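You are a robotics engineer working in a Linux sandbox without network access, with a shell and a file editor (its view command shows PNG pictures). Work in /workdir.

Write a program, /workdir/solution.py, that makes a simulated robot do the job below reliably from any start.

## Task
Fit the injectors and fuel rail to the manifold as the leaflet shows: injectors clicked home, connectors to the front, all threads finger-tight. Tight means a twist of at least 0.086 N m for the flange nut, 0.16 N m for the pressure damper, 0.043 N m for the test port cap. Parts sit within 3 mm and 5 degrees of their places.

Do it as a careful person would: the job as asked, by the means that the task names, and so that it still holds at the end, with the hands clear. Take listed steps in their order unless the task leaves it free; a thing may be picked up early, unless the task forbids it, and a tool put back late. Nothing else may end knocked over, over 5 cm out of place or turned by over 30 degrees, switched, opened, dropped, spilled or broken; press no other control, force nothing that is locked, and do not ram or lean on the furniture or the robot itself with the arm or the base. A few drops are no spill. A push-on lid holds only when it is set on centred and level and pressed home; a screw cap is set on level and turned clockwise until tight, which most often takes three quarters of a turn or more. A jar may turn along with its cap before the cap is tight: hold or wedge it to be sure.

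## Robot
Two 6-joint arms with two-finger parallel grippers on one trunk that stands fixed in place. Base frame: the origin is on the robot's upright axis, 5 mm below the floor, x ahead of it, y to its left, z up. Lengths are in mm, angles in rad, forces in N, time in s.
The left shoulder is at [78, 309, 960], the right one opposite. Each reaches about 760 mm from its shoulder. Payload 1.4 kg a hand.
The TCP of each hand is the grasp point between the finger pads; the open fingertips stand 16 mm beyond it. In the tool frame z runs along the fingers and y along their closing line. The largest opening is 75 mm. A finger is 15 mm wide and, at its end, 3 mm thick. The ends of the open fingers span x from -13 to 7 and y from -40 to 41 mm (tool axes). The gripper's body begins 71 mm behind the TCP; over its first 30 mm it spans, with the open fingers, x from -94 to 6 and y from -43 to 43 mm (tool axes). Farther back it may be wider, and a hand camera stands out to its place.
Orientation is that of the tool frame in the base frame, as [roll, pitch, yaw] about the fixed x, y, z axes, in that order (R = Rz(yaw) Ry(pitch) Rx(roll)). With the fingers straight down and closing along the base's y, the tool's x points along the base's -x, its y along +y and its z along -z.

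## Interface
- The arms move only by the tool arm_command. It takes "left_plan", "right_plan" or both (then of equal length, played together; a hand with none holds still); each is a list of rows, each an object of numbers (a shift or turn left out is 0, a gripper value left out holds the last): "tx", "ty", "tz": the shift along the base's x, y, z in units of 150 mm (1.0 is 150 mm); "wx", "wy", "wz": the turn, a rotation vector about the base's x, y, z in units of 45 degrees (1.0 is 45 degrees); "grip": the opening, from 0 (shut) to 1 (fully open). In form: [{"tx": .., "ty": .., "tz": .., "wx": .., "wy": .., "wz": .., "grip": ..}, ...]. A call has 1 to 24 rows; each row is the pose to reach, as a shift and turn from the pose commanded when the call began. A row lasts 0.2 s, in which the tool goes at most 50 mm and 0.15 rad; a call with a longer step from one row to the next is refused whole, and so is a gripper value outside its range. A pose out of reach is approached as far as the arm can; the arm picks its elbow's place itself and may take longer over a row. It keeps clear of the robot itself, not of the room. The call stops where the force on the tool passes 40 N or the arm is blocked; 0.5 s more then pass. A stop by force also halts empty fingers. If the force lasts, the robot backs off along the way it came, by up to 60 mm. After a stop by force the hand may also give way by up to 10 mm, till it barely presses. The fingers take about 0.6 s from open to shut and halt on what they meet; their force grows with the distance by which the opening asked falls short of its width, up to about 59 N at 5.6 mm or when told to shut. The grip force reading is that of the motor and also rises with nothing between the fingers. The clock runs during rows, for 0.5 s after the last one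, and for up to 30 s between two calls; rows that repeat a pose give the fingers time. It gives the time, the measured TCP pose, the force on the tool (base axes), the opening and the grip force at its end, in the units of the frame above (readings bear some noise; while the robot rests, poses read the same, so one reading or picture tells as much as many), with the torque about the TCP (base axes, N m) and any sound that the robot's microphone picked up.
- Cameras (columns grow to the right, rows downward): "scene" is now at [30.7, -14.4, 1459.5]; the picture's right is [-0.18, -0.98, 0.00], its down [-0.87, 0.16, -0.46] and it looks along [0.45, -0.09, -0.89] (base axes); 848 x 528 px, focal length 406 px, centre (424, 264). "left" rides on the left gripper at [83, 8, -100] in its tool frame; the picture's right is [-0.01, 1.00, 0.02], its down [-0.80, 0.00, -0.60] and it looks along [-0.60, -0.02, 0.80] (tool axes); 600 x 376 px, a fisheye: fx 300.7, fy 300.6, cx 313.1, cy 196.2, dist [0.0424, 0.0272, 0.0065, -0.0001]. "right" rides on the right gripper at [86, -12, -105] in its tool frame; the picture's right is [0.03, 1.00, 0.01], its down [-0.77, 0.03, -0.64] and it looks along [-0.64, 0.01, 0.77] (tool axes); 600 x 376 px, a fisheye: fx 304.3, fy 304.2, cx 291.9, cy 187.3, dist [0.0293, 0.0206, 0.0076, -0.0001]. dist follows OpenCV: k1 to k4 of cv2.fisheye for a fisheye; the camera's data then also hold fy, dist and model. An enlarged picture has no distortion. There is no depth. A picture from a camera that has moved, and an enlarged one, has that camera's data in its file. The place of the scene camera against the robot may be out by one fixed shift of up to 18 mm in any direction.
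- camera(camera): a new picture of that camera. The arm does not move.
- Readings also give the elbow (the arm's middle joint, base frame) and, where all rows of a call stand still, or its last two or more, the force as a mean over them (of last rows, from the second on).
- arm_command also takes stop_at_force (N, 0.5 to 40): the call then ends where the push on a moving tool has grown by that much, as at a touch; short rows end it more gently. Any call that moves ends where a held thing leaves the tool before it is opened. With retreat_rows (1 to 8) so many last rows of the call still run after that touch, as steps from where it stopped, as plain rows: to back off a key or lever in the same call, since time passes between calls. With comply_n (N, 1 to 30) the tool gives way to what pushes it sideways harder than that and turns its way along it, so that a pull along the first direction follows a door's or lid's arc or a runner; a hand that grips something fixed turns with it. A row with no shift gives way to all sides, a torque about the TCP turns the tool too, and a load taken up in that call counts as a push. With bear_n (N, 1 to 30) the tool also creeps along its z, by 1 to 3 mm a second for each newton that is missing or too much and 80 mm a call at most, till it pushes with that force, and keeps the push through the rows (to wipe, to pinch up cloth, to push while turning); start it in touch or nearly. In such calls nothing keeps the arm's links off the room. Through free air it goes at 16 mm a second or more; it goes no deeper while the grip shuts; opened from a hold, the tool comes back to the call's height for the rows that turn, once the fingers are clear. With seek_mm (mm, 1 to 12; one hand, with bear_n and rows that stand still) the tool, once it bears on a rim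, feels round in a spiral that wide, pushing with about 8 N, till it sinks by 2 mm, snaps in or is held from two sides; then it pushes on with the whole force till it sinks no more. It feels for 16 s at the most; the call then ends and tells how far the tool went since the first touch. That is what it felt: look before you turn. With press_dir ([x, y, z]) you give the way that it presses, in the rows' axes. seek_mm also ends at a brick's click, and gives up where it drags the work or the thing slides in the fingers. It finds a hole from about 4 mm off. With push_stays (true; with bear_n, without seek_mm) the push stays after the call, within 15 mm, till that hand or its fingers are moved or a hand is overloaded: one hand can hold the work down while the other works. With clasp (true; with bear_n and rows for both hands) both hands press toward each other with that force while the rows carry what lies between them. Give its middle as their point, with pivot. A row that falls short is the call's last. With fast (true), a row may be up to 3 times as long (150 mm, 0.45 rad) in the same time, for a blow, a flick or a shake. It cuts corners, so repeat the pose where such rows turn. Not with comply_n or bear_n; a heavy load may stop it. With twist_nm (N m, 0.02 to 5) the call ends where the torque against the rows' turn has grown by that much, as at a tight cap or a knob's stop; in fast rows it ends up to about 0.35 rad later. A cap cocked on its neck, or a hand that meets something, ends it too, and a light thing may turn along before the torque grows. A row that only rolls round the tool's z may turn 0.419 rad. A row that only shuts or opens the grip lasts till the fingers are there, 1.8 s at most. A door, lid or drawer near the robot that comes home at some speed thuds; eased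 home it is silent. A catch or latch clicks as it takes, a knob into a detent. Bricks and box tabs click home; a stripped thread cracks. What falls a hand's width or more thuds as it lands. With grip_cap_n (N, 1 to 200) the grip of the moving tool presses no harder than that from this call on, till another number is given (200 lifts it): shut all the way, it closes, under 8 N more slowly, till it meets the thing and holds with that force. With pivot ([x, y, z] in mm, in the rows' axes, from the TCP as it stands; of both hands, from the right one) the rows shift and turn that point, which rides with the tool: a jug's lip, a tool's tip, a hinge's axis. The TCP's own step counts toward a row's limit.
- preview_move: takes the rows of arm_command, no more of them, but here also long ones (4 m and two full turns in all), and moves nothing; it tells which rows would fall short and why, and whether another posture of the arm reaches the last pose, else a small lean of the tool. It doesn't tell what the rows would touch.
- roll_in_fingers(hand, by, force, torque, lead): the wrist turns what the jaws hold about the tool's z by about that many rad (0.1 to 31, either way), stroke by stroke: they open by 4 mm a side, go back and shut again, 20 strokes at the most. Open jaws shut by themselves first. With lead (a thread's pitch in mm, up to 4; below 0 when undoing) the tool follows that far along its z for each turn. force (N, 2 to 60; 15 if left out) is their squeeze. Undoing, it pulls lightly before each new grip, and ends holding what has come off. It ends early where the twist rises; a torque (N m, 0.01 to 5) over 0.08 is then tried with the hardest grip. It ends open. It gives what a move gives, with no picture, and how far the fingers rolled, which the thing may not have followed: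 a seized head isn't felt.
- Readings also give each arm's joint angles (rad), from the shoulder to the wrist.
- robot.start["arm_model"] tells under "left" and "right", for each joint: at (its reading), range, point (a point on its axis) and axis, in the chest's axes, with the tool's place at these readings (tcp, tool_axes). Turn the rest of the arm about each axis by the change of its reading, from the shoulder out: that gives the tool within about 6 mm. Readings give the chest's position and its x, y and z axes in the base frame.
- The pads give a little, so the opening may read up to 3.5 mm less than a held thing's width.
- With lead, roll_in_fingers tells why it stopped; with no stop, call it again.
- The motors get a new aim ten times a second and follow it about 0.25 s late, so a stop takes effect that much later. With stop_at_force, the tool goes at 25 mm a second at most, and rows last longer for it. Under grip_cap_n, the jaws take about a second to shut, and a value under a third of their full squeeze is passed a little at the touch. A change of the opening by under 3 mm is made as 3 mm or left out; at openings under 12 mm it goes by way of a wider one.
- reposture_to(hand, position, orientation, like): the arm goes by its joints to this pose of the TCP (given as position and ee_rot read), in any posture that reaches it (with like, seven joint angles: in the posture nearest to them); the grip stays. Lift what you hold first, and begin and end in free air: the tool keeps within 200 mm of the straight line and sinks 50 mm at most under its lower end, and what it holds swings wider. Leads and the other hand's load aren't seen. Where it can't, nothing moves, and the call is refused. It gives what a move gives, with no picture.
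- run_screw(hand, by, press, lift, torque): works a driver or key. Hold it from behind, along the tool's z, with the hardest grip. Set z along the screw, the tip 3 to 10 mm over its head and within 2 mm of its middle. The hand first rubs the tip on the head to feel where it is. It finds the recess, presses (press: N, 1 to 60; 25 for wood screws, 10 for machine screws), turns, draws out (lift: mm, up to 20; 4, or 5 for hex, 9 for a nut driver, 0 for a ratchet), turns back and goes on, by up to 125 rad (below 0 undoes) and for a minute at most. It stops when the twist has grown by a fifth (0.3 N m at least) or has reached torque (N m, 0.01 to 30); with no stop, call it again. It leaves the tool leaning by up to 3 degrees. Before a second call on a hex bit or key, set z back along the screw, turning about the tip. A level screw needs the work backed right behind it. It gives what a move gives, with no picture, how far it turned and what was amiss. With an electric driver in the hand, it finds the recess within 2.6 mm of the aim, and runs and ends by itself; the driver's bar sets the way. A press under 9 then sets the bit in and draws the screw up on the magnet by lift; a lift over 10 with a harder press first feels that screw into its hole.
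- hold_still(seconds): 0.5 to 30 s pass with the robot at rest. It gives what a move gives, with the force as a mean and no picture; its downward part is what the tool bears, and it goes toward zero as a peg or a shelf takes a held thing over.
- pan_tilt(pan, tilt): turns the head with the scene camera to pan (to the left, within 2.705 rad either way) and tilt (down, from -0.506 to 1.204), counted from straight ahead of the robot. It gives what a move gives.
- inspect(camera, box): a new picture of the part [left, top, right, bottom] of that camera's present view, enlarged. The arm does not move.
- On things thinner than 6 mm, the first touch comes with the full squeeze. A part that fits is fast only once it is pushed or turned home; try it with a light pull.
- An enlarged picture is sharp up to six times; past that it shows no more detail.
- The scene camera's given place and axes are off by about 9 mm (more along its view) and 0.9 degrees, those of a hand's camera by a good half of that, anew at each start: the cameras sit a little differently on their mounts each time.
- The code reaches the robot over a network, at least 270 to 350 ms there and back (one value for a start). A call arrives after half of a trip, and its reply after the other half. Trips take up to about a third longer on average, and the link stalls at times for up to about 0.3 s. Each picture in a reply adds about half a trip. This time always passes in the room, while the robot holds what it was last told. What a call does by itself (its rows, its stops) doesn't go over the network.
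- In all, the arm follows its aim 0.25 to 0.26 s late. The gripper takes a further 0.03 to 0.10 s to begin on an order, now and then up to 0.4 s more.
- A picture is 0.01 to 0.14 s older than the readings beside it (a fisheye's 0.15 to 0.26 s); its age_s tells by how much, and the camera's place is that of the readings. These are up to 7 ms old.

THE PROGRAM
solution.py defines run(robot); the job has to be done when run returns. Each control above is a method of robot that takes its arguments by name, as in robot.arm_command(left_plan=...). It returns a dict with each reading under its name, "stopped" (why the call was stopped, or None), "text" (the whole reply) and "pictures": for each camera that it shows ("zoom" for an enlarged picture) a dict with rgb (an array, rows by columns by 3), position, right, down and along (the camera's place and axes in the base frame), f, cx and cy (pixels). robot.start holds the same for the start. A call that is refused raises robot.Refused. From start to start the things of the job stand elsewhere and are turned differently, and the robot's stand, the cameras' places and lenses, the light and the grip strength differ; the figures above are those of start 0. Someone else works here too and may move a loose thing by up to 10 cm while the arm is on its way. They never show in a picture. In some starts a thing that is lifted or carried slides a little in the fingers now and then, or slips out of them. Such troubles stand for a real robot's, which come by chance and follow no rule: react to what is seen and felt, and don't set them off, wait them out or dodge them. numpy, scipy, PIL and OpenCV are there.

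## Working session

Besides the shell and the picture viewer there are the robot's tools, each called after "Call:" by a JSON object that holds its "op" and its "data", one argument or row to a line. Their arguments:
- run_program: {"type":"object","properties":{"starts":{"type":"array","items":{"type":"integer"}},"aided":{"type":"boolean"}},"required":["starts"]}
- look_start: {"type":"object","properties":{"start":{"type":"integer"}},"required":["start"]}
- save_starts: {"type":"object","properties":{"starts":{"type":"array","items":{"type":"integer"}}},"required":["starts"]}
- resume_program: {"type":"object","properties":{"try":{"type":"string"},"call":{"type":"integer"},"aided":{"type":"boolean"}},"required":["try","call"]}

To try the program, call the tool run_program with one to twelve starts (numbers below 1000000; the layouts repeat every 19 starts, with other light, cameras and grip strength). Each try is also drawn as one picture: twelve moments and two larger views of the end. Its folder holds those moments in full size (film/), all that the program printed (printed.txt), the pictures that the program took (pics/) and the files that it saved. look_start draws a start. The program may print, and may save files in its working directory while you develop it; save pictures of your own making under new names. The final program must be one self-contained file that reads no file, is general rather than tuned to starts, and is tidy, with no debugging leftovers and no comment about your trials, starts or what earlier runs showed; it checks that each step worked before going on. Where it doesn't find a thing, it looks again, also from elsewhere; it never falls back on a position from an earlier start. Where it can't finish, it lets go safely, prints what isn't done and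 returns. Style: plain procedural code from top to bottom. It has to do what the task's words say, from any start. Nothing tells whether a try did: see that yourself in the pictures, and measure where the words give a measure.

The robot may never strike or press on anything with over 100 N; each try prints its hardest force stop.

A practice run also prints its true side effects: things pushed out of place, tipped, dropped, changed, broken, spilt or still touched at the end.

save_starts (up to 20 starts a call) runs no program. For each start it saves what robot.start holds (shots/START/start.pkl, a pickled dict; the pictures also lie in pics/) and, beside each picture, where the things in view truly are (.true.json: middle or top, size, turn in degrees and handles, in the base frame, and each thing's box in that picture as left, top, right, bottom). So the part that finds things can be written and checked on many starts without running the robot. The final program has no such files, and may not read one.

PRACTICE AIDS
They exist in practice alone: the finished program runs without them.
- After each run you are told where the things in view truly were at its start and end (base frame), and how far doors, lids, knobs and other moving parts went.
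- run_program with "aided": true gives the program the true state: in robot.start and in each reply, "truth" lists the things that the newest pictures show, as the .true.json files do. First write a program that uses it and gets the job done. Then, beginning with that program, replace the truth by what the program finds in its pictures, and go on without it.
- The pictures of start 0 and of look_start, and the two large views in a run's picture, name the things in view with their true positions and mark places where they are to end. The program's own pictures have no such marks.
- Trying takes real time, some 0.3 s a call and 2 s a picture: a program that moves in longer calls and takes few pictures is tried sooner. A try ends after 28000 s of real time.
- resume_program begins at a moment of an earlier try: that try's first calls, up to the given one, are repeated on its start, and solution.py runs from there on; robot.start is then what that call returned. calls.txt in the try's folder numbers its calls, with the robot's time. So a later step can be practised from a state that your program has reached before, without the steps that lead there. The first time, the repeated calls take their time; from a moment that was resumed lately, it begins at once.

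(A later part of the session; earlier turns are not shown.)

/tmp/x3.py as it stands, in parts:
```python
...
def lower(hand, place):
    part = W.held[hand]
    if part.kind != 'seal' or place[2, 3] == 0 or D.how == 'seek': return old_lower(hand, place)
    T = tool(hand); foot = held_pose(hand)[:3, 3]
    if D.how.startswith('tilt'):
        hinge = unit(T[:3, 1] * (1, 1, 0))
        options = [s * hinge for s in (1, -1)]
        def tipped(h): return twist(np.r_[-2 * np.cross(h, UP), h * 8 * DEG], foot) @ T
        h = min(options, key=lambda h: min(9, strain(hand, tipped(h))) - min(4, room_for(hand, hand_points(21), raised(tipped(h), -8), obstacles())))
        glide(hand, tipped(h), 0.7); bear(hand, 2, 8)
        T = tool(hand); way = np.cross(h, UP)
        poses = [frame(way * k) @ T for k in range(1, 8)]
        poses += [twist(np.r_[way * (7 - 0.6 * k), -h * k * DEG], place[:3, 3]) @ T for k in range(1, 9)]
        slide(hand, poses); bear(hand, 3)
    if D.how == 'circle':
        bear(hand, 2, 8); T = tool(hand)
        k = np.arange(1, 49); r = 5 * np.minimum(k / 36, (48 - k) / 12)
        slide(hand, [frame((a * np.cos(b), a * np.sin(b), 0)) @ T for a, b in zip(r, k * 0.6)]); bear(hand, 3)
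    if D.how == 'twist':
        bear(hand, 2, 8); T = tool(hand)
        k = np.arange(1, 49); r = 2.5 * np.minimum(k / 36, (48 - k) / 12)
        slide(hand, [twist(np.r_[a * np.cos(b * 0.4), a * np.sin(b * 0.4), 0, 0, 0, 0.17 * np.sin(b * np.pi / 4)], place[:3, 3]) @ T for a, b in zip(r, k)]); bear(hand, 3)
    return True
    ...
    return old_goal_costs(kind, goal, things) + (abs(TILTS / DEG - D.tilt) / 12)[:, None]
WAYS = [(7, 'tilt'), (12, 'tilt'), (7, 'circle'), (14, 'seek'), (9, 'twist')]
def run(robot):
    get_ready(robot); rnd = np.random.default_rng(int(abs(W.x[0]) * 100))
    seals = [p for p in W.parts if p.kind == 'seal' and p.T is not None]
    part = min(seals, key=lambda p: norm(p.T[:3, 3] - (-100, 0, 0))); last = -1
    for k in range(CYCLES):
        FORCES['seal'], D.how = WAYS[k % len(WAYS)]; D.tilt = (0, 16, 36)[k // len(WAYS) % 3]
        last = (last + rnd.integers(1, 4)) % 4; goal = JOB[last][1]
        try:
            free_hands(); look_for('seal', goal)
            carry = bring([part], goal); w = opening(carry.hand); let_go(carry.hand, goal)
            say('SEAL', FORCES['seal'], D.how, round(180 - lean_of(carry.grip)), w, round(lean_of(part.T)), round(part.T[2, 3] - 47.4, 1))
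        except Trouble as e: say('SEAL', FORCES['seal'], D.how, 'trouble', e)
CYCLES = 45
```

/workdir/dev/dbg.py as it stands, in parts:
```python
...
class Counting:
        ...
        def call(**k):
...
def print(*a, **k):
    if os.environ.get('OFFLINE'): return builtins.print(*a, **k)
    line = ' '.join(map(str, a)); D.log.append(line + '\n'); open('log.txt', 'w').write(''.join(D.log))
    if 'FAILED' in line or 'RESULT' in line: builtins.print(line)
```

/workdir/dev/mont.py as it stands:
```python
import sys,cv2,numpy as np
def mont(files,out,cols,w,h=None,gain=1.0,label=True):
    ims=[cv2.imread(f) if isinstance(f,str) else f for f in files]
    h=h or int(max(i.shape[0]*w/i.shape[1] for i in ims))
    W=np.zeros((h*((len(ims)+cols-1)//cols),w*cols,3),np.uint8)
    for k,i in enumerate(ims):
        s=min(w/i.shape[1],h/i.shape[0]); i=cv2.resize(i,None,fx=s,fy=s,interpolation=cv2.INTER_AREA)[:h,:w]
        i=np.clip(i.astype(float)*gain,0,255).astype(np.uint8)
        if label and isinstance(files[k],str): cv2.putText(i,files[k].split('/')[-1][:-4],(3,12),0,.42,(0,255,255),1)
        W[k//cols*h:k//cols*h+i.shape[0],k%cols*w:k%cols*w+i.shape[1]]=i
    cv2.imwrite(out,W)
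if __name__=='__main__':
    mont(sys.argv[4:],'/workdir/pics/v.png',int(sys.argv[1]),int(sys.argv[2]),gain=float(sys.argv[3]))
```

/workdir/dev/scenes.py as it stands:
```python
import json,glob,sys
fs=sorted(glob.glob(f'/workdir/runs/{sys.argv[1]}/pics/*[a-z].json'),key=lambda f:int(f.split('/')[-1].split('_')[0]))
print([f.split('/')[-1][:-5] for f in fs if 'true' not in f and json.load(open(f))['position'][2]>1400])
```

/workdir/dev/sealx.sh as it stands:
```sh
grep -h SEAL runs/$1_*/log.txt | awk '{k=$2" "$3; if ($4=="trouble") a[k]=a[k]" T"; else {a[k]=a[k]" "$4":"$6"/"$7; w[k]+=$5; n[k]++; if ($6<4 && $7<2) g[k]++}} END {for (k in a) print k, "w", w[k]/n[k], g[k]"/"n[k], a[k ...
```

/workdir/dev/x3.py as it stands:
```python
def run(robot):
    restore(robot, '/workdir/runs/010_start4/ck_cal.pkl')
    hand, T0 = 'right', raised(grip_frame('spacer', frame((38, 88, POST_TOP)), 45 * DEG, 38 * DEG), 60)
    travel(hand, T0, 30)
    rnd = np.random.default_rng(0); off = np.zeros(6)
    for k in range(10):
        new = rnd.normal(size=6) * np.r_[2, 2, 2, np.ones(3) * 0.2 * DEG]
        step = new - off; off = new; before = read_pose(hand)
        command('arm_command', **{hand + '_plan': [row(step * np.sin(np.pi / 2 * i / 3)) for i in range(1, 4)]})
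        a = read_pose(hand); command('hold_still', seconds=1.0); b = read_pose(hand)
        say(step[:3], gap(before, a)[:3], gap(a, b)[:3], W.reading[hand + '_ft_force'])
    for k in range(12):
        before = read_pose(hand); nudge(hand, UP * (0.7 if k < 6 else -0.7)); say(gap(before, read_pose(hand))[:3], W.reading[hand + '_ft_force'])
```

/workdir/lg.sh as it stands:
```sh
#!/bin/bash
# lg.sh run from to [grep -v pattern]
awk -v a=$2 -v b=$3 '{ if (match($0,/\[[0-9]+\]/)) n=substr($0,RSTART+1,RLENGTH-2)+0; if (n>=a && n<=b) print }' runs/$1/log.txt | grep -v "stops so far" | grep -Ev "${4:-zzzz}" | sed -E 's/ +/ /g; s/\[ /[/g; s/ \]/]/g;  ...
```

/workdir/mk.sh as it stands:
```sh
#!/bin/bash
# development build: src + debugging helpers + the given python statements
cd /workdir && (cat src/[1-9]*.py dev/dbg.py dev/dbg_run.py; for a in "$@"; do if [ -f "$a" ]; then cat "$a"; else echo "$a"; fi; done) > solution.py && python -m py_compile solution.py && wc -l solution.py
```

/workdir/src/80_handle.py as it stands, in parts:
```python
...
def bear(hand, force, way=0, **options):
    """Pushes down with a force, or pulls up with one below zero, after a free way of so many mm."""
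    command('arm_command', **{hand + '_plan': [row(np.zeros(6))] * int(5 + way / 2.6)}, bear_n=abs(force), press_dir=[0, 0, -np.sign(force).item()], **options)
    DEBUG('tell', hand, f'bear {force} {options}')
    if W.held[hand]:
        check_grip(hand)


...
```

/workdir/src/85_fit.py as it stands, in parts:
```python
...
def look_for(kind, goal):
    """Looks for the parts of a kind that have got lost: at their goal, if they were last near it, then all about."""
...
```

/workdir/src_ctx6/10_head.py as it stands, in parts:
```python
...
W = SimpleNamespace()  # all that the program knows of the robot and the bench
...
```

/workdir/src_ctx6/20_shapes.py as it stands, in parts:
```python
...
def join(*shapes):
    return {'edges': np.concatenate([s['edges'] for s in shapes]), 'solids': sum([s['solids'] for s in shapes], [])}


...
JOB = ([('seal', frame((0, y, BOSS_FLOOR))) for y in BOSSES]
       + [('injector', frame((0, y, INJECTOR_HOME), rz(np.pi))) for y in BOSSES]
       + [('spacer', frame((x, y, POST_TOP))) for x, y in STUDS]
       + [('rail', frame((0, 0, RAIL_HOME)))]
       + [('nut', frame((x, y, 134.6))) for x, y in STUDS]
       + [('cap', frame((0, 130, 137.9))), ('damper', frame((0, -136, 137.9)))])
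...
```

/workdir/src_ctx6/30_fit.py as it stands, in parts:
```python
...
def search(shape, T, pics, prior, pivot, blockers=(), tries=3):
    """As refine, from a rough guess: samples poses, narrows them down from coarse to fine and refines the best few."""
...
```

Call:
{"op": "run_program", "data": {
  "starts": [78,85],
  "aided": true
}}

```text
start 78: the program crashed; ended at 1021 s after 611 calls; force stops 0; side effects: none; picture: runs/048_start78/film.png
truly, at the start (base frame, mm): injector seal middle [504.0, 194.0, 738.0], turned 0.0 degrees; injector seal middle [323.0, -443.0, 738.0], turned -85.0 degrees; injector seal middle [317.0, -249.0, 738.0], turned -5.0 degrees; injector seal middle [697.0, 116.0, 738.0], turned -57.0 degrees; fuel rail middle [398.0, -132.0, 760.0], turned -97.0 degrees; rail spacer middle [362.0, -502.0, 744.0], turned 119.0 degrees; rail spacer middle [493.0, -368.0, 744.0], turned 19.0 degrees; orange injector middle [406.0, 130.0, 741.0], turned -132.0 degrees; orange injector middle [507.0, 105.0, 774.0], turned -179.0 degrees; orange injector middle [550.0, 99.0, 774.0], turned -161.0 degrees; orange injector middle [598.0, 94.0, 774.0], turned -175.0 degrees; flange nut middle [543.0, 240.0, 737.0], turned 86.0 degrees; flange nut middle [495.0, -515.0, 737.0], turned 12.0 degrees; pressure damper middle [367.0, -366.0, 751.0], turned -75.0 degrees; test port cap middle [456.0, 207.0, 740.0], turned 55.0 degrees
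truly, at the end (base frame, mm): injector seal middle [504.0, 194.0, 738.0], turned 0.0 degrees; injector seal middle [323.0, -443.0, 738.0], turned -85.0 degrees; injector seal middle [470.0, -277.0, 789.0], turned -145.0 degrees; injector seal middle [697.0, 116.0, 738.0], turned -57.0 degrees; fuel rail middle [398.0, -132.0, 760.0], turned -97.0 degrees; rail spacer middle [362.0, -502.0, 744.0], turned 119.0 degrees; rail spacer middle [493.0, -368.0, 744.0], turned 19.0 degrees; orange injector middle [406.0, 130.0, 741.0], turned -132.0 degrees; orange injector middle [507.0, 105.0, 774.0], turned -179.0 degrees; orange injector middle [550.0, 99.0, 774.0], turned -161.0 degrees; orange injector middle [598.0, 94.0, 774.0], turned -175.0 degrees; flange nut middle [543.0, 240.0, 737.0], turned 86.0 degrees; flange nut middle [495.0, -515.0, 737.0], turned 12.0 degrees; pressure damper middle [367.0, -366.0, 751.0], turned -75.0 degrees; test port cap middle [456.0, 207.0, 740.0], turned 55.0 degrees
Traceback (most recent call last):
  File "solution.py", line 2124, in run
    carry = bring([part], goal); w = opening(carry.hand); let_go(carry.hand, goal)
  File "solution.py", line 1729, in bring
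    carry = plan_next(parts, goal, straight)
  File "solution.py", line 1432, in plan_next
    there = [part for part in parts if norm(part.T[:2, 3] - goal[:2, 3]) < 25]
                                            ~~~~~~^^^^^^^
TypeError: 'NoneType' object is not subscriptable

start 85: the program crashed; ended at 452 s after 255 calls; force stops 0; side effects: none; picture: runs/048_start85/film.png
truly, at the start (base frame, mm): injector seal middle [328.0, -453.0, 741.0], turned 167.0 degrees; injector seal middle [422.0, 298.0, 741.0], turned 20.0 degrees; injector seal middle [334.0, 119.0, 741.0], turned -90.0 degrees; injector seal middle [674.0, 178.0, 741.0], turned -118.0 degrees; fuel rail middle [345.0, -88.0, 764.0], turned -97.0 degrees; rail spacer middle [535.0, -497.0, 748.0], turned -102.0 degrees; rail spacer middle [488.0, -320.0, 748.0], turned -149.0 degrees; orange injector middle [389.0, 157.0, 777.0], turned 83.0 degrees; orange injector middle [455.0, 149.0, 777.0], turned -179.0 degrees; orange injector middle [498.0, 143.0, 777.0], turned -161.0 degrees; orange injector middle [545.0, 138.0, 777.0], turned -175.0 degrees; flange nut middle [331.0, 252.0, 741.0], turned 118.0 degrees; flange nut middle [458.0, -431.0, 741.0], turned -61.0 degrees; pressure damper middle [330.0, -312.0, 754.0], turned -28.0 degrees; test port cap middle [518.0, -387.0, 743.0], turned -124.0 degrees
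truly, at the end (base frame, mm): injector seal middle [328.0, -453.0, 741.0], turned 167.0 degrees; injector seal middle [422.0, 298.0, 741.0], turned 20.0 degrees; injector seal middle [425.0, -147.0, 791.0], turned -125.0 degrees; injector seal middle [674.0, 178.0, 741.0], turned -118.0 degrees; fuel rail middle [345.0, -88.0, 764.0], turned -97.0 degrees; rail spacer middle [535.0, -497.0, 748.0], turned -102.0 degrees; rail spacer middle [488.0, -320.0, 748.0], turned -149.0 degrees; orange injector middle [389.0, 157.0, 777.0], turned 83.0 degrees; orange injector middle [455.0, 149.0, 777.0], turned -179.0 degrees; orange injector middle [498.0, 143.0, 777.0], turned -161.0 degrees; orange injector middle [545.0, 138.0, 777.0], turned -175.0 degrees; flange nut middle [331.0, 252.0, 741.0], turned 118.0 degrees; flange nut middle [458.0, -431.0, 741.0], turned -61.0 degrees; pressure damper middle [330.0, -312.0, 754.0], turned -28.0 degrees; test port cap middle [518.0, -387.0, 743.0], turned -124.0 degrees
Traceback (most recent call last):
  File "solution.py", line 2124, in run
    carry = bring([part], goal); w = opening(carry.hand); let_go(carry.hand, goal)
  File "solution.py", line 1729, in bring
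    carry = plan_next(parts, goal, straight)
  File "solution.py", line 1432, in plan_next
    there = [part for part in parts if norm(part.T[:2, 3] - goal[:2, 3]) < 25]
                                            ~~~~~~^^^^^^^
TypeError: 'NoneType' object is not subscriptable
```

```bash
cd /workdir && bash dev/sealx.sh 048; grep -h "SEAL.*trouble" runs/048*/log.txt | head
```

```text
SEAL 14 w 17.3333 /3  seek:18.9/4 seek:18.9/1 seek:19.2/0
SEAL 7 w 13 /8  tilt:19.8/9 circle:19.5/0 tilt:19.8/5 circle:19.8/0 tilt:19.8/7 circle:19.5/1 tilt:19.8/8 circle:the/seal
SEAL 9 w 0 /3  twist:19.8/1 twist:the/seal twist:the/seal
SEAL 12 w 14 /4  tilt:18.9/16 tilt:18.9/8 tilt:18.9/7 tilt:19.8/3
[353] SEAL 9 twist trouble the seal could not be lined up
[532] SEAL 9 twist trouble the seal did not stay where it was put
[156] SEAL 7 circle trouble the seal is not between the fingers
```

```bash
cd /workdir && sed -i 's/log.txt | awk/log.txt | cut -d" " -f2- | awk/' dev/sealx.sh; bash dev/sealx.sh 048; ./lg.sh 048_start85 70 160 "glide|locate|held|FEEL" | cut -c1-150 | grep -E "bear|slid|SEAL|CHECK|stop" | head -40;  ./lg.sh 048_start78 520 540 "glide|held" | cut -c1-150
```

```text
9 twist w 19.8 /1  0:1/2.7 T T
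12 tilt w 19.125 /4  0:16/3.7 20:8/3.0 36:7/2.7 0:3/2.4
7 tilt w 19.8 /4  0:9/3.5 16:5/2.8 36:7/2.8 0:8/3.3
7 circle w 19.6 2/3  0:0/1.9 16:0/2.2 36:1/1.5 T
14 seek w 19 2/3  0:4/1.1 16:1/1.1 36:0/1.0
[79] bear 4 {} pad [-121.4 209.2 2.2] F [-1.3 -1.0 6.] w 33.2 g 0.0
[105] bear 2 {} pad [0.1 44.9 65.2] F [-0.6 0.8 0.3] w 19.8 g 9.5 part [-0.8 46.3 54.6] axis [4.9 -6.3]
[106] slid pad [0.7 43.5 61.5] F [-1.4 -1.2 0.9] w 19.8 g 9.3 part [0.7 43.6 50.8] axis [-0.5 -0.0]
[107] bear 3 {} pad [0.9 43.3 61.2] F [-1.3 -2.0 3.9] w 19.8 g 9.2 part [0.9 43.4 50.5] axis [-0.5 0.1]
[111] CHECK seal [-0.4 44.3 50.6] tilt [4.9 -6.2] yaw -30.0 TRUE [-0.8 44.9] foot 49 yaw -110
[111] SEAL 7 tilt 0 19.8 8 3.3
[140] bear 2 {} pad [-1.1 -43.0 59.8] F [0.7 0.0 2.5] w 19.8 g 9.1 part [-1.2 -42.9 52.0] axis [4.5 -6.7]
[141] slid pad [-0.1 -44.5 57.4] F [-3.0 -2.2 4.5] w 19.8 g 9.3 part [0.3 -45.4 49.7] axis [0.5 0.0]
[142] bear 3 {} pad [0.0 -44.8 57.2] F [-2.0 -0.2 5.2] w 19.8 g 9.3 part [0.5 -45.7 49.5] axis [0.3 0.3]
[146] CHECK seal [-0.3 -44.3 49.8] tilt [1.7 -2.3] yaw -40.1 TRUE [-0.0 -43.6] foot 49 yaw -118
[146] SEAL 12 tilt 0 19.8 3 2.4
[156] SEAL 7 circle trouble the seal is not between the fingers
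[521] hover err [-0.6 1.1 0.1 -0.6 0.2 -0.]
[522] bear 2 {} pad [3.8 -133.1 67.1] F [0.6 -17.1 4.] w 18.0 g 8.3 part [0.7 -133.3 56.0] axis [-0.2 -0.6]
[524] slid pad [4.2 -126.9 71.1] F [-0.8 -15.1 2.] w 18.3 g 9.8 part [1.1 -126.9 60.0] axis [-0.2 -1.9]
[525] bear 3 {} pad [4.3 -127.1 71.2] F [3.5 -13.1 4.8] w 18.3 g 9.3 part [1.2 -127.1 60.0] axis [-0.2 -1.9]
 [531] learn q=0.5 n=1724 |x|=4.8 [1.5 -5.0 0.4 -0.3 -0.2 -0.5] sd [0.1 0.1 0.2] 
 [532] locate seal o106 q=0.3 n=553 [-2.6 1.6 -2.5 7.9 -11.7 0.] [-2.6 -130.3 57.5]
[532] SEAL 9 twist trouble the seal did not stay where it was put
```

```bash
cd /workdir && python - <<'EOF'
s=open('/tmp/x3.py').read()
s=s.replace("bear(hand, 2, 8)","bear(hand, 4, 10)").replace("force=2","force=3").replace("bear(hand, 3)","bear(hand, 7)")
s=s.replace("[(7, 'tilt'), (12, 'tilt'), (7, 'circle'), (14, 'seek'), (9, 'twist')]","[(14, 'seek'), (24, 'seek'), (14, 'circle'), (45, 'seek')]")
s=s.replace("last = (last + rnd.integers(1, 4)) % 4; goal","before = JOB[last % 4][1]; last = (last + rnd.integers(1, 4)) % 4; goal").replace("look_for('seal', goal)","look_for('seal', before)\n            if part.T is None: seals.remove(part); W.parts = [p for p in W.parts if p is not part]; part = seals[0]").replace("seals.remove(part)","seals = [p for p in seals if p is not part]").replace("CYCLES = 45","CYCLES = 36")
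open('/tmp/x3.py','w').write(s)
EOF
./mk.sh /tmp/x3.py; ./lg.sh 048_start78 505 522 "held" | cut -c1-150; ./lg.sh 048_start85 146 175 | cut -c1-150
```

```text
2128 solution.py
[505] hover err [-1.1 3.6 -0.4 0.2 -0.2 -0.]
[507] glide force [-4.6 -9.5 5.1] short [-0.8 2.3 -0.3 0.7 0.2 0.4] q [0.0 0.6 1.6 0.6 1.5 0.0]
[508] glide force [-2.2 -10.9 5.6] short [-0.9 2.1 -0.4 0.8 0.2 0.4] q [0.0 0.6 1.6 0.6 1.5 0.0]
[509] glide force [1.3 -10.1 7.4] short [-1.0 1.1 -0.2 0.4 0.4 0.0] q [0.0 0.6 1.6 0.6 1.5 0.0]
[511] hover err [-1.8 3.9 -0.3 0.8 0.4 -0.]
[512] glide force [-2.8 -13.5 8.5] short [-1.3 3.2 -0.1 0.8 0.1 0.0] q [0.0 0.6 1.6 0.6 1.5 0.0]
[513] glide force [1.4 -15.1 8.8] short [-1.1 2.2 -0.1 0.4 0.2 0.2] q [0.0 0.6 1.6 0.6 1.5 0.0]
[514] glide force [-2.8 -14.7 7.1] short [-0.9 1.8 0.1 0.4 0.1 0.2] q [0.0 0.6 1.6 0.6 1.5 0.0]
[515] glide force [-0.2 -16.5 10.] short [-0.5 1.0 0.0 0.4 0.3 0.5] q [0.0 0.6 1.6 0.6 1.5 0.0]
[517] hover err [-1.1 2.9 -0.2 0.6 0.2 -0.]
[518] glide force [-3.9 -17.9 7.6] short [-0.2 2.1 -0.5 0.6 -0.3 -0.1] q [0.0 0.6 1.6 0.6 1.5 0.0]
[519] glide force [-4.5 -18.2 10.2] short [-0.3 -0. 0.5 -0.0 0.3 0.3] q [0.0 0.6 1.6 0.6 1.5 0.0]
[521] hover err [-0.6 1.1 0.1 -0.6 0.2 -0.]
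[522] bear 2 {} pad [3.8 -133.1 67.1] F [0.6 -17.1 4.] w 18.0 g 8.3 part [0.7 -133.3 56.0] axis [-0.2 -0.6]
 [146] locate seal o28 q=0.6 n=497 [-0.3 -0.3 0.2 2.3 1.7 0.] [-0.3 -44.3 49.8]
[146] CHECK seal [-0.3 -44.3 49.8] tilt [1.7 -2.3] yaw -40.1 TRUE [-0.0 -43.6] foot 49 yaw -118
[146] SEAL 12 tilt 0 19.8 3 2.4
[146] PLAN seal [-0.3 -44.3 49.8] -> [0. -132. 47.4] right cost 0.3 width 33 tilts 3 0 az -240 -20 final real 203
 [149] locate seal o29 q=0.5 n=547 [0.0 -0.0 0.3 -0.2 -0.0 0.] [-0.3 -44.4 50.1]
 [153] locate seal o30 q=0.5 n=411 [0.9 -1.4 -0.1 0.0 -0.2 -0.0] [0.5 -45.8 50.0]
[155] shut pad [0.6 -46.5 59.2] F [-2.1 -0.4 1.3] w 20.7 g 4.5
[156] stopped: stopped in row 2 (right hand): the held thing left the tool
[156] SEAL 7 circle trouble the seal is not between the fingers
```

Call:
{"op": "run_program", "data": {
  "starts": [78,85],
  "aided": true
}}

```text
start 78: the program ran to its end; ended at 1512 s after 839 calls; force stops 1, the hardest at 40 N; side effects: none; picture: runs/049_start78/film.png
truly, at the start (base frame, mm): injector seal middle [504.0, 194.0, 738.0], turned 0.0 degrees; injector seal middle [323.0, -443.0, 738.0], turned -85.0 degrees; injector seal middle [317.0, -249.0, 738.0], turned -5.0 degrees; injector seal middle [697.0, 116.0, 738.0], turned -57.0 degrees; fuel rail middle [398.0, -132.0, 760.0], turned -97.0 degrees; rail spacer middle [362.0, -502.0, 744.0], turned 119.0 degrees; rail spacer middle [493.0, -368.0, 744.0], turned 19.0 degrees; orange injector middle [406.0, 130.0, 741.0], turned -132.0 degrees; orange injector middle [507.0, 105.0, 774.0], turned -179.0 degrees; orange injector middle [550.0, 99.0, 774.0], turned -161.0 degrees; orange injector middle [598.0, 94.0, 774.0], turned -175.0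 degrees; flange nut middle [543.0, 240.0, 737.0], turned 86.0 degrees; flange nut middle [495.0, -515.0, 737.0], turned 12.0 degrees; pressure damper middle [367.0, -366.0, 751.0], turned -75.0 degrees; test port cap middle [456.0, 207.0, 740.0], turned 55.0 degrees
truly, at the end (base frame, mm): injector seal middle [504.0, 194.0, 738.0], turned 0.0 degrees; injector seal middle [500.0, -17.0, 789.0], turned -84.0 degrees; injector seal middle [697.0, 116.0, 738.0], turned -57.0 degrees; fuel rail middle [398.0, -132.0, 760.0], turned -97.0 degrees; rail spacer middle [362.0, -502.0, 744.0], turned 119.0 degrees; orange injector middle [406.0, 130.0, 741.0], turned -132.0 degrees; orange injector middle [507.0, 105.0, 774.0], turned -179.0 degrees; orange injector middle [550.0, 99.0, 774.0], turned -161.0 degrees; orange injector middle [598.0, 94.0, 774.0], turned -175.0 degrees; flange nut middle [543.0, 240.0, 737.0], turned 86.0 degrees; flange nut middle [495.0, -515.0, 737.0], turned 12.0 degrees; test port cap middle [456.0, 207.0, 740.0], turned 55.0 degrees; leaflet middle [847.0, -139.0, 864.0], turned -102.0 degrees

start 85: the program ran to its end; ended at 2066 s after 1162 calls; force stops 0; side effects: none; picture: runs/049_start85/film.png
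truly, at the start (base frame, mm): injector seal middle [328.0, -453.0, 741.0], turned 167.0 degrees; injector seal middle [422.0, 298.0, 741.0], turned 20.0 degrees; injector seal middle [334.0, 119.0, 741.0], turned -90.0 degrees; injector seal middle [674.0, 178.0, 741.0], turned -118.0 degrees; fuel rail middle [345.0, -88.0, 764.0], turned -97.0 degrees; rail spacer middle [535.0, -497.0, 748.0], turned -102.0 degrees; rail spacer middle [488.0, -320.0, 748.0], turned -149.0 degrees; orange injector middle [389.0, 157.0, 777.0], turned 83.0 degrees; orange injector middle [455.0, 149.0, 777.0], turned -179.0 degrees; orange injector middle [498.0, 143.0, 777.0], turned -161.0 degrees; orange injector middle [545.0, 138.0, 777.0], turned -175.0 degrees; flange nut middle [331.0, 252.0, 741.0], turned 118.0 degrees; flange nut middle [458.0, -431.0, 741.0], turned -61.0 degrees; pressure damper middle [330.0, -312.0, 754.0], turned -28.0 degrees; test port cap middle [518.0, -387.0, 743.0], turned -124.0 degrees
truly, at the end (base frame, mm): injector seal middle [333.0, 190.0, 746.0], turned 123.0 degrees; injector seal middle [422.0, 298.0, 741.0], turned 20.0 degrees; injector seal middle [414.0, -234.0, 791.0], turned 75.0 degrees; injector seal middle [674.0, 178.0, 741.0], turned -118.0 degrees; fuel rail middle [345.0, -88.0, 764.0], turned -97.0 degrees; rail spacer middle [535.0, -497.0, 748.0], turned -102.0 degrees; rail spacer middle [488.0, -320.0, 748.0], turned -149.0 degrees; orange injector middle [389.0, 157.0, 777.0], turned 83.0 degrees; orange injector middle [455.0, 149.0, 777.0], turned -179.0 degrees; orange injector middle [498.0, 143.0, 777.0], turned -161.0 degrees; orange injector middle [545.0, 138.0, 777.0], turned -175.0 degrees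; flange nut middle [331.0, 252.0, 741.0], turned 118.0 degrees; flange nut middle [458.0, -431.0, 741.0], turned -61.0 degrees; pressure damper middle [330.0, -312.0, 754.0], turned -28.0 degrees; test port cap middle [518.0, -387.0, 743.0], turned -124.0 degrees; leaflet middle [751.0, -179.0, 868.0], turned -88.0 degrees
```

```bash
cd /workdir && bash dev/sealx.sh 049; grep -h "SEAL.*trouble" runs/049*/log.txt | head
```

```text
14 circle w 19.2176 5/17  0:1/1.4 16:8/3.1 36:0/0.9 0:1/1.4 16:3/1.0 36:2/1.9 0:12/3.1 16:4/3.3 36:18/4.0 0:1/2.7 16:8/3.3 36:6/3.3 0:3/3.9 16:10/2.8 T 0:12/2.4 16:4/3.1 36:0/4.4
24 seek w 17.8882 10/17  0:0/1.2 16:12/3.3 36:8/2.1 0:1/0.7 16:0/0.6 36:1/0.9 0:1/1.0 16:13/3.2 T 0:5/1.8 16:0/0.6 36:0/0.5 0:3/1.5 16:0/0.6 36:6/2.6 0:0/1.1 16:14/3.5 36:7/2.1
45 seek w 17.0667 8/9  T T T T T T T T T 0:1/1.1 16:0/0.6 36:0/0.4 0:2/1.3 16:2/1.1 36:1/0.5 0:1/0.1 16:0/0.9 36:6/1.4
14 seek w 19.1882 8/17  0:3/1.5 16:13/3.1 36:13/2.9 0:9/2.1 16:1/1.4 36:0/0.5 0:3/1.9 16:0/1.0 36:14/3.6 0:0/0.9 16:10/2.4 36:12/2.8 0:2/1.2 16:12/2.7 T 0:0/1.2 16:9/2.4 36:13/3.0
[174] SEAL 45 seek trouble the fingers did not get a proper hold of the seal
[265] SEAL 45 seek trouble the fingers did not get a proper hold of the seal
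[352] SEAL 45 seek trouble the fingers did not get a proper hold of the seal
[435] SEAL 45 seek trouble the fingers did not get a proper hold of the seal
[518] SEAL 45 seek trouble the fingers did not get a proper hold of the seal
[602] SEAL 45 seek trouble the fingers did not get a proper hold of the seal
[685] SEAL 45 seek trouble the fingers did not get a proper hold of the seal
[767] SEAL 45 seek trouble the fingers did not get a proper hold of the seal
[800] SEAL 24 seek trouble no free way for the arm
[839] SEAL 45 seek trouble the fingers did not get a proper hold of the seal
```

```bash
cd /workdir && grep -h "SEAL.*trouble" runs/049_start85/log.txt; ./lg.sh 049_start78 790 802 "held" | cut -c1-170; n=$(grep -h "SEAL.*trouble" runs/049_start85/log.txt | head -1 | tr -d '[' | cut -d']' -f1); ./lg.sh 049_start85 $((n-8)) $((n+110)) "held" | cut -c1-150 | head -30
```

```text
[631] SEAL 14 seek trouble the seal is not between the fingers
[790] SEAL 14 circle trouble the seal did not stay where it was put
 [794] locate seal o161 q=0.6 n=409 [1.3 0.1 3.5 -0.4 -13.9 -0.] [1.3 132.1 50.9]
[794] CHECK seal [1.3 132.1 50.9] tilt [-13.7 0.4] yaw -89.4 TRUE [-1.3 131.5] foot 47 yaw -78
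[794] SEAL 14 seek 36 18.9 14 3.6
[794] PLAN seal [1.3 132.1 50.9] -> [0. 44. 47.4] right cost 1.4 width 33 tilts 28 36 az -228 30 final real 1297
 [799] locate seal o162 q=0.5 n=428 [-0.0 -0.4 0.0 0.7 -0.6 0.1] [1.3 131.6 50.9]
[800] SEAL 24 seek trouble no free way for the arm
[800] PLAN seal [1.3 131.6 50.9] -> [0. 132. 47.4] left cost 1.5 width 33 tilts 50 36 az -9 -30 final real 1309
 [625] locate seal o134 q=0.4 n=348 [-2.4 -0.7 -0.5 -0.0 0.6 0.] [-3.3 131.7 48.1]
[630] shut pad [-1.7 132.0 59.7] F [0.5 2.2 1.4] w 19.1 g 13.4
[631] SEAL 14 seek trouble the seal is not between the fingers
 [659] identify seal o135 score=0.3 q=0.3 share=1.0 [-181.2 -151.2 11.2] axis [-0.8 -0.5 -0.0]
 [659] identify seal o136 score=0.3 q=0.3 share=0.9 [-197.4 210.4 0.2] axis [-0. 0. 1.]
 [706] learn q=0.3 n=433 |x|=1.9 [0.0 0.9 -0.3 0.1 -0.0 0.2] sd [0.8 0.8 0.7] REJECTED
[714] PLAN seal [-60.7 -359.6 0.0] -> [0. 44. 47.4] right cost 1.2 width 33 tilts 36 36 az 50 40 final real 1171
 [718] locate seal o137 q=0.6 n=457 [-0.1 -1. 0.7 -0.0 -0.0 0.] [-60.9 -360.6 0.8]
[722] bear 4 {} pad [-60.5 -359.5 4.7] F [-1.4 -0.8 5.9] w 33.2 g 0.0
[722] FEEL 0.2 dF 6.2 at [-63.8 -363.5]
 [725] locate seal o138 q=0.6 n=449 [0.6 0.6 -0.6 0.0 -0.0 0.] [-60.2 -359.9 0.1]
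[726] shut pad [-61.1 -360.8 10.9] F [0.9 -0.9 0.] w 18.7 g 17.7
[730] hover err [0.7 0.3 -11.1 -0.5 -0.4 0.]
[733] hover err [-1.3 1.4 -5.4 0.0 0.1 0.]
[739] hover err [-0.3 0.0 -2.3 0.5 0.3 0.]
[740] bear 5 {} pad [-1.5 43.1 61.1] F [-1.2 -0.6 4.] w 18.3 g 21.0 part [-0.3 43.6 50.3] axis [-0.4 0.4]
[741] text: the right tool went since the first touch: [-0.3, 0.1, -1.2]
[741] bear 6 {'seek_mm': 3} pad [-2.2 43.6 59.3] F [-4.5 -2.4 12.1] w 18.3 g 20.8 part [-1.2 43.9 48.4] axis [0.6 1.1]
```

```bash
cd /workdir && sed -n 628,715p runs/049_start85/calls.txt | cut -c1-60 | grep -E "inspect" | tr '\n' ';' | cut -c1-1500; ls runs/049_start85/pics | wc -l; ls runs/049_start85/pics | sed -n '1,6p'
```

```text
634 1130.2 s inspect;635 1130.8 s inspect;636 1131.5 s inspect;637 1132.1 s inspect;638 1132.7 s inspect;639 1133.3 s inspect;640 1133.8 s inspect;641 1134.4 s inspect;642 1135.0 s inspect;643 1135.6 s inspect;648 1145.3 s inspect;651 1152.4 s inspect;654 1155.7 s inspect;659 1167.3 s inspect;662 1171.6 s inspect;665 1174.6 s inspect;668 1178.6 s inspect;672 1187.4 s inspect;675 1191.5 s inspect;678 1197.0 s inspect;683 1211.3 s inspect;688 1224.0 s inspect;692 1234.0 s inspect;696 1242.5 s inspect;700 1249.9 s inspect;703 1254.2 s inspect;707 1263.7 s inspect;711 1272.5 s inspect;714 1275.7 s inspect;
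950
000_left.json
000_left.png
000_right.json
000_right.png
000_scene.json
000_scene.png
```

```bash
cd /workdir && cat > dev/picof.py <<'EOF'
import sys,glob,re
# picof.py RUN call... : picture files of these calls
d='/workdir/runs/'+sys.argv[1]
calls=[int(l.split()[0]) for l in open(d+'/calls.txt') if re.search(r's (inspect|camera)',l)]
files=[f for f in sorted(glob.glob(d+'/pics/*.png')) if '/000_' not in f]
print(' '.join(files[calls.index(int(c))] for c in sys.argv[2:]))
EOF
python dev/mont.py 5 380 1.3 $(python dev/picof.py 049_start85 634 635 636 637 638 639 640 641 642 643 648 651 654 659 662 665 668 672 675 678)
```

```text
(no output)
```

View /workdir/pics/v.png

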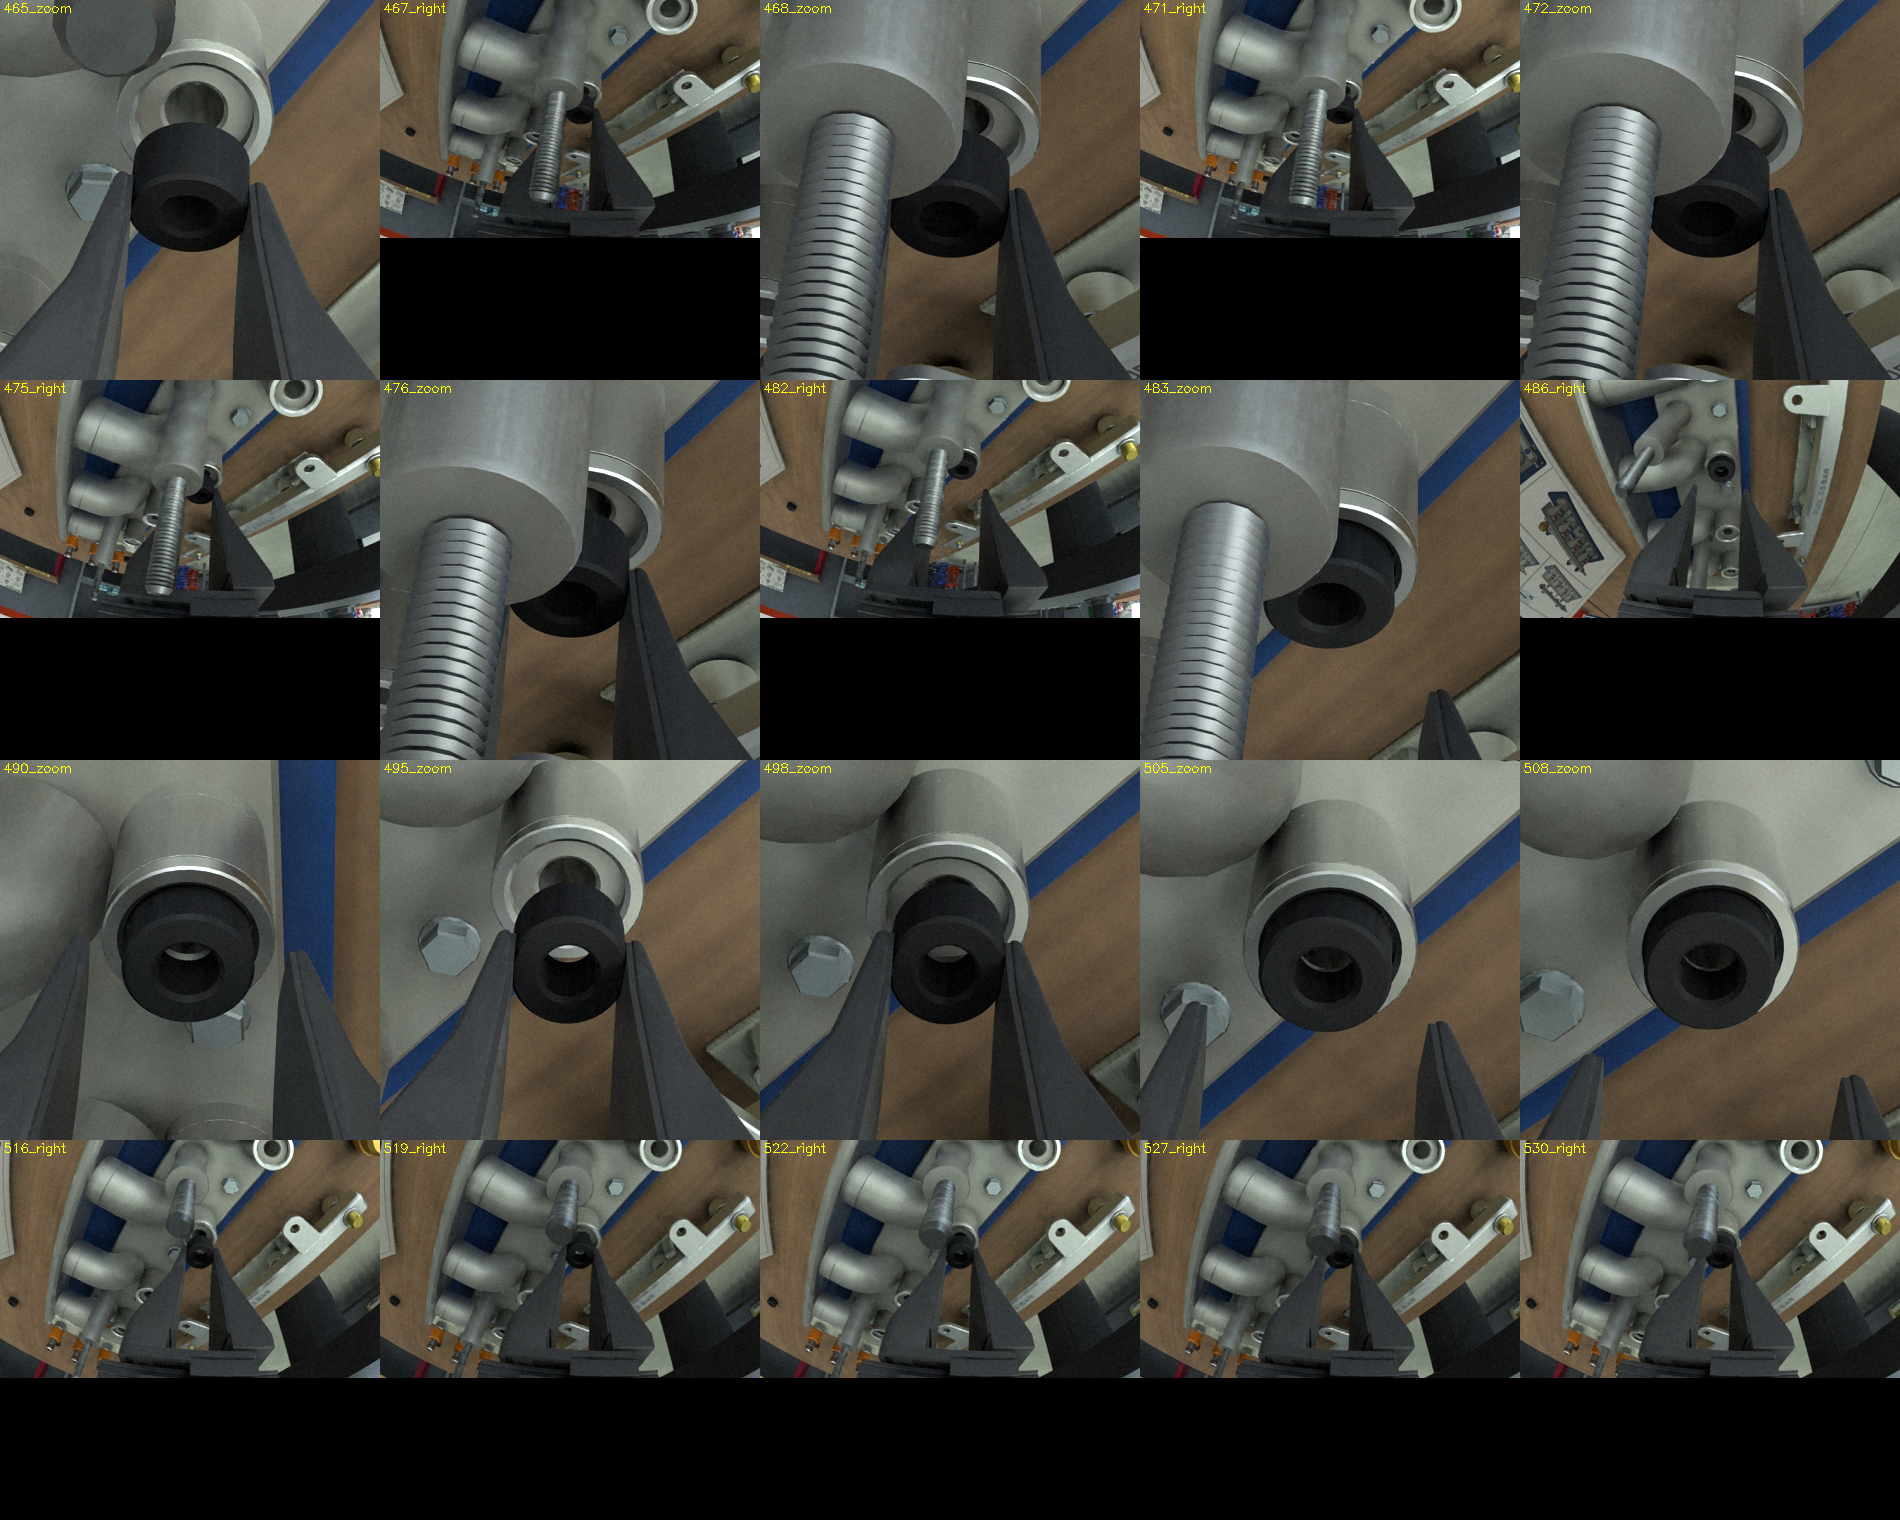

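```bash
cd /workdir && rm dev/picof.py; cd runs/049_start85/pics && F=$(for c in 634 635 636 637 638 639 640 641 642 643 648 651 654 659 662; do echo $PWD/${c}_zoom.png; done); cd /workdir; python dev/mont.py 5 380 1.3 $F
```

```text
[ WARN:0@0.006] global loadsave.cpp:275 findDecoder imread_('/workdir/runs/049_start85/pics/634_zoom.png'): can't open/read file: check file path/integrity
[ WARN:0@0.017] global loadsave.cpp:275 findDecoder imread_('/workdir/runs/049_start85/pics/636_zoom.png'): can't open/read file: check file path/integrity
[ WARN:0@0.017] global loadsave.cpp:275 findDecoder imread_('/workdir/runs/049_start85/pics/637_zoom.png'): can't open/read file: check file path/integrity
[ WARN:0@0.017] global loadsave.cpp:275 findDecoder imread_('/workdir/runs/049_start85/pics/638_zoom.png'): can't open/read file: check file path/integrity
[ WARN:0@0.028] global loadsave.cpp:275 findDecoder imread_('/workdir/runs/049_start85/pics/640_zoom.png'): can't open/read file: check file path/integrity
[ WARN:0@0.028] global loadsave.cpp:275 findDecoder imread_('/workdir/runs/049_start85/pics/641_zoom.png'): can't open/read file: check file path/integrity
[ WARN:0@0.028] global loadsave.cpp:275 findDecoder imread_('/workdir/runs/049_start85/pics/642_zoom.png'): can't open/read file: check file path/integrity
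[ WARN:0@0.028] global loadsave.cpp:275 findDecoder imread_('/workdir/runs/049_start85/pics/643_zoom.png'): can't open/read file: check file path/integrity
[ WARN:0@0.069] global loadsave.cpp:275 findDecoder imread_('/workdir/runs/049_start85/pics/662_zoom.png'): can't open/read file: check file path/integrity
Traceback (most recent call last):
  File "/workdir/dev/mont.py", line 13, in <module>
    mont(sys.argv[4:],'/workdir/pics/v.png',int(sys.argv[1]),int(sys.argv[2]),gain=float(sys.argv[3]))
    ~~~~^^^^^^^^^^^^^^^^^^^^^^^^^^^^^^^^^^^^^^^^^^^^^^^^^^^^^^^^^^^^^^^^^^^^^^^^^^^^^^^^^^^^^^^^^^^^^^
  File "/workdir/dev/mont.py", line 4, in mont
    h=h or int(max(i.shape[0]*w/i.shape[1] for i in ims))
               ~~~^^^^^^^^^^^^^^^^^^^^^^^^^^^^^^^^^^^^^^
  File "/workdir/dev/mont.py", line 4, in <genexpr>
    h=h or int(max(i.shape[0]*w/i.shape[1] for i in ims))
                   ^^^^^^^
AttributeError: 'NoneType' object has no attribute 'shape'
```

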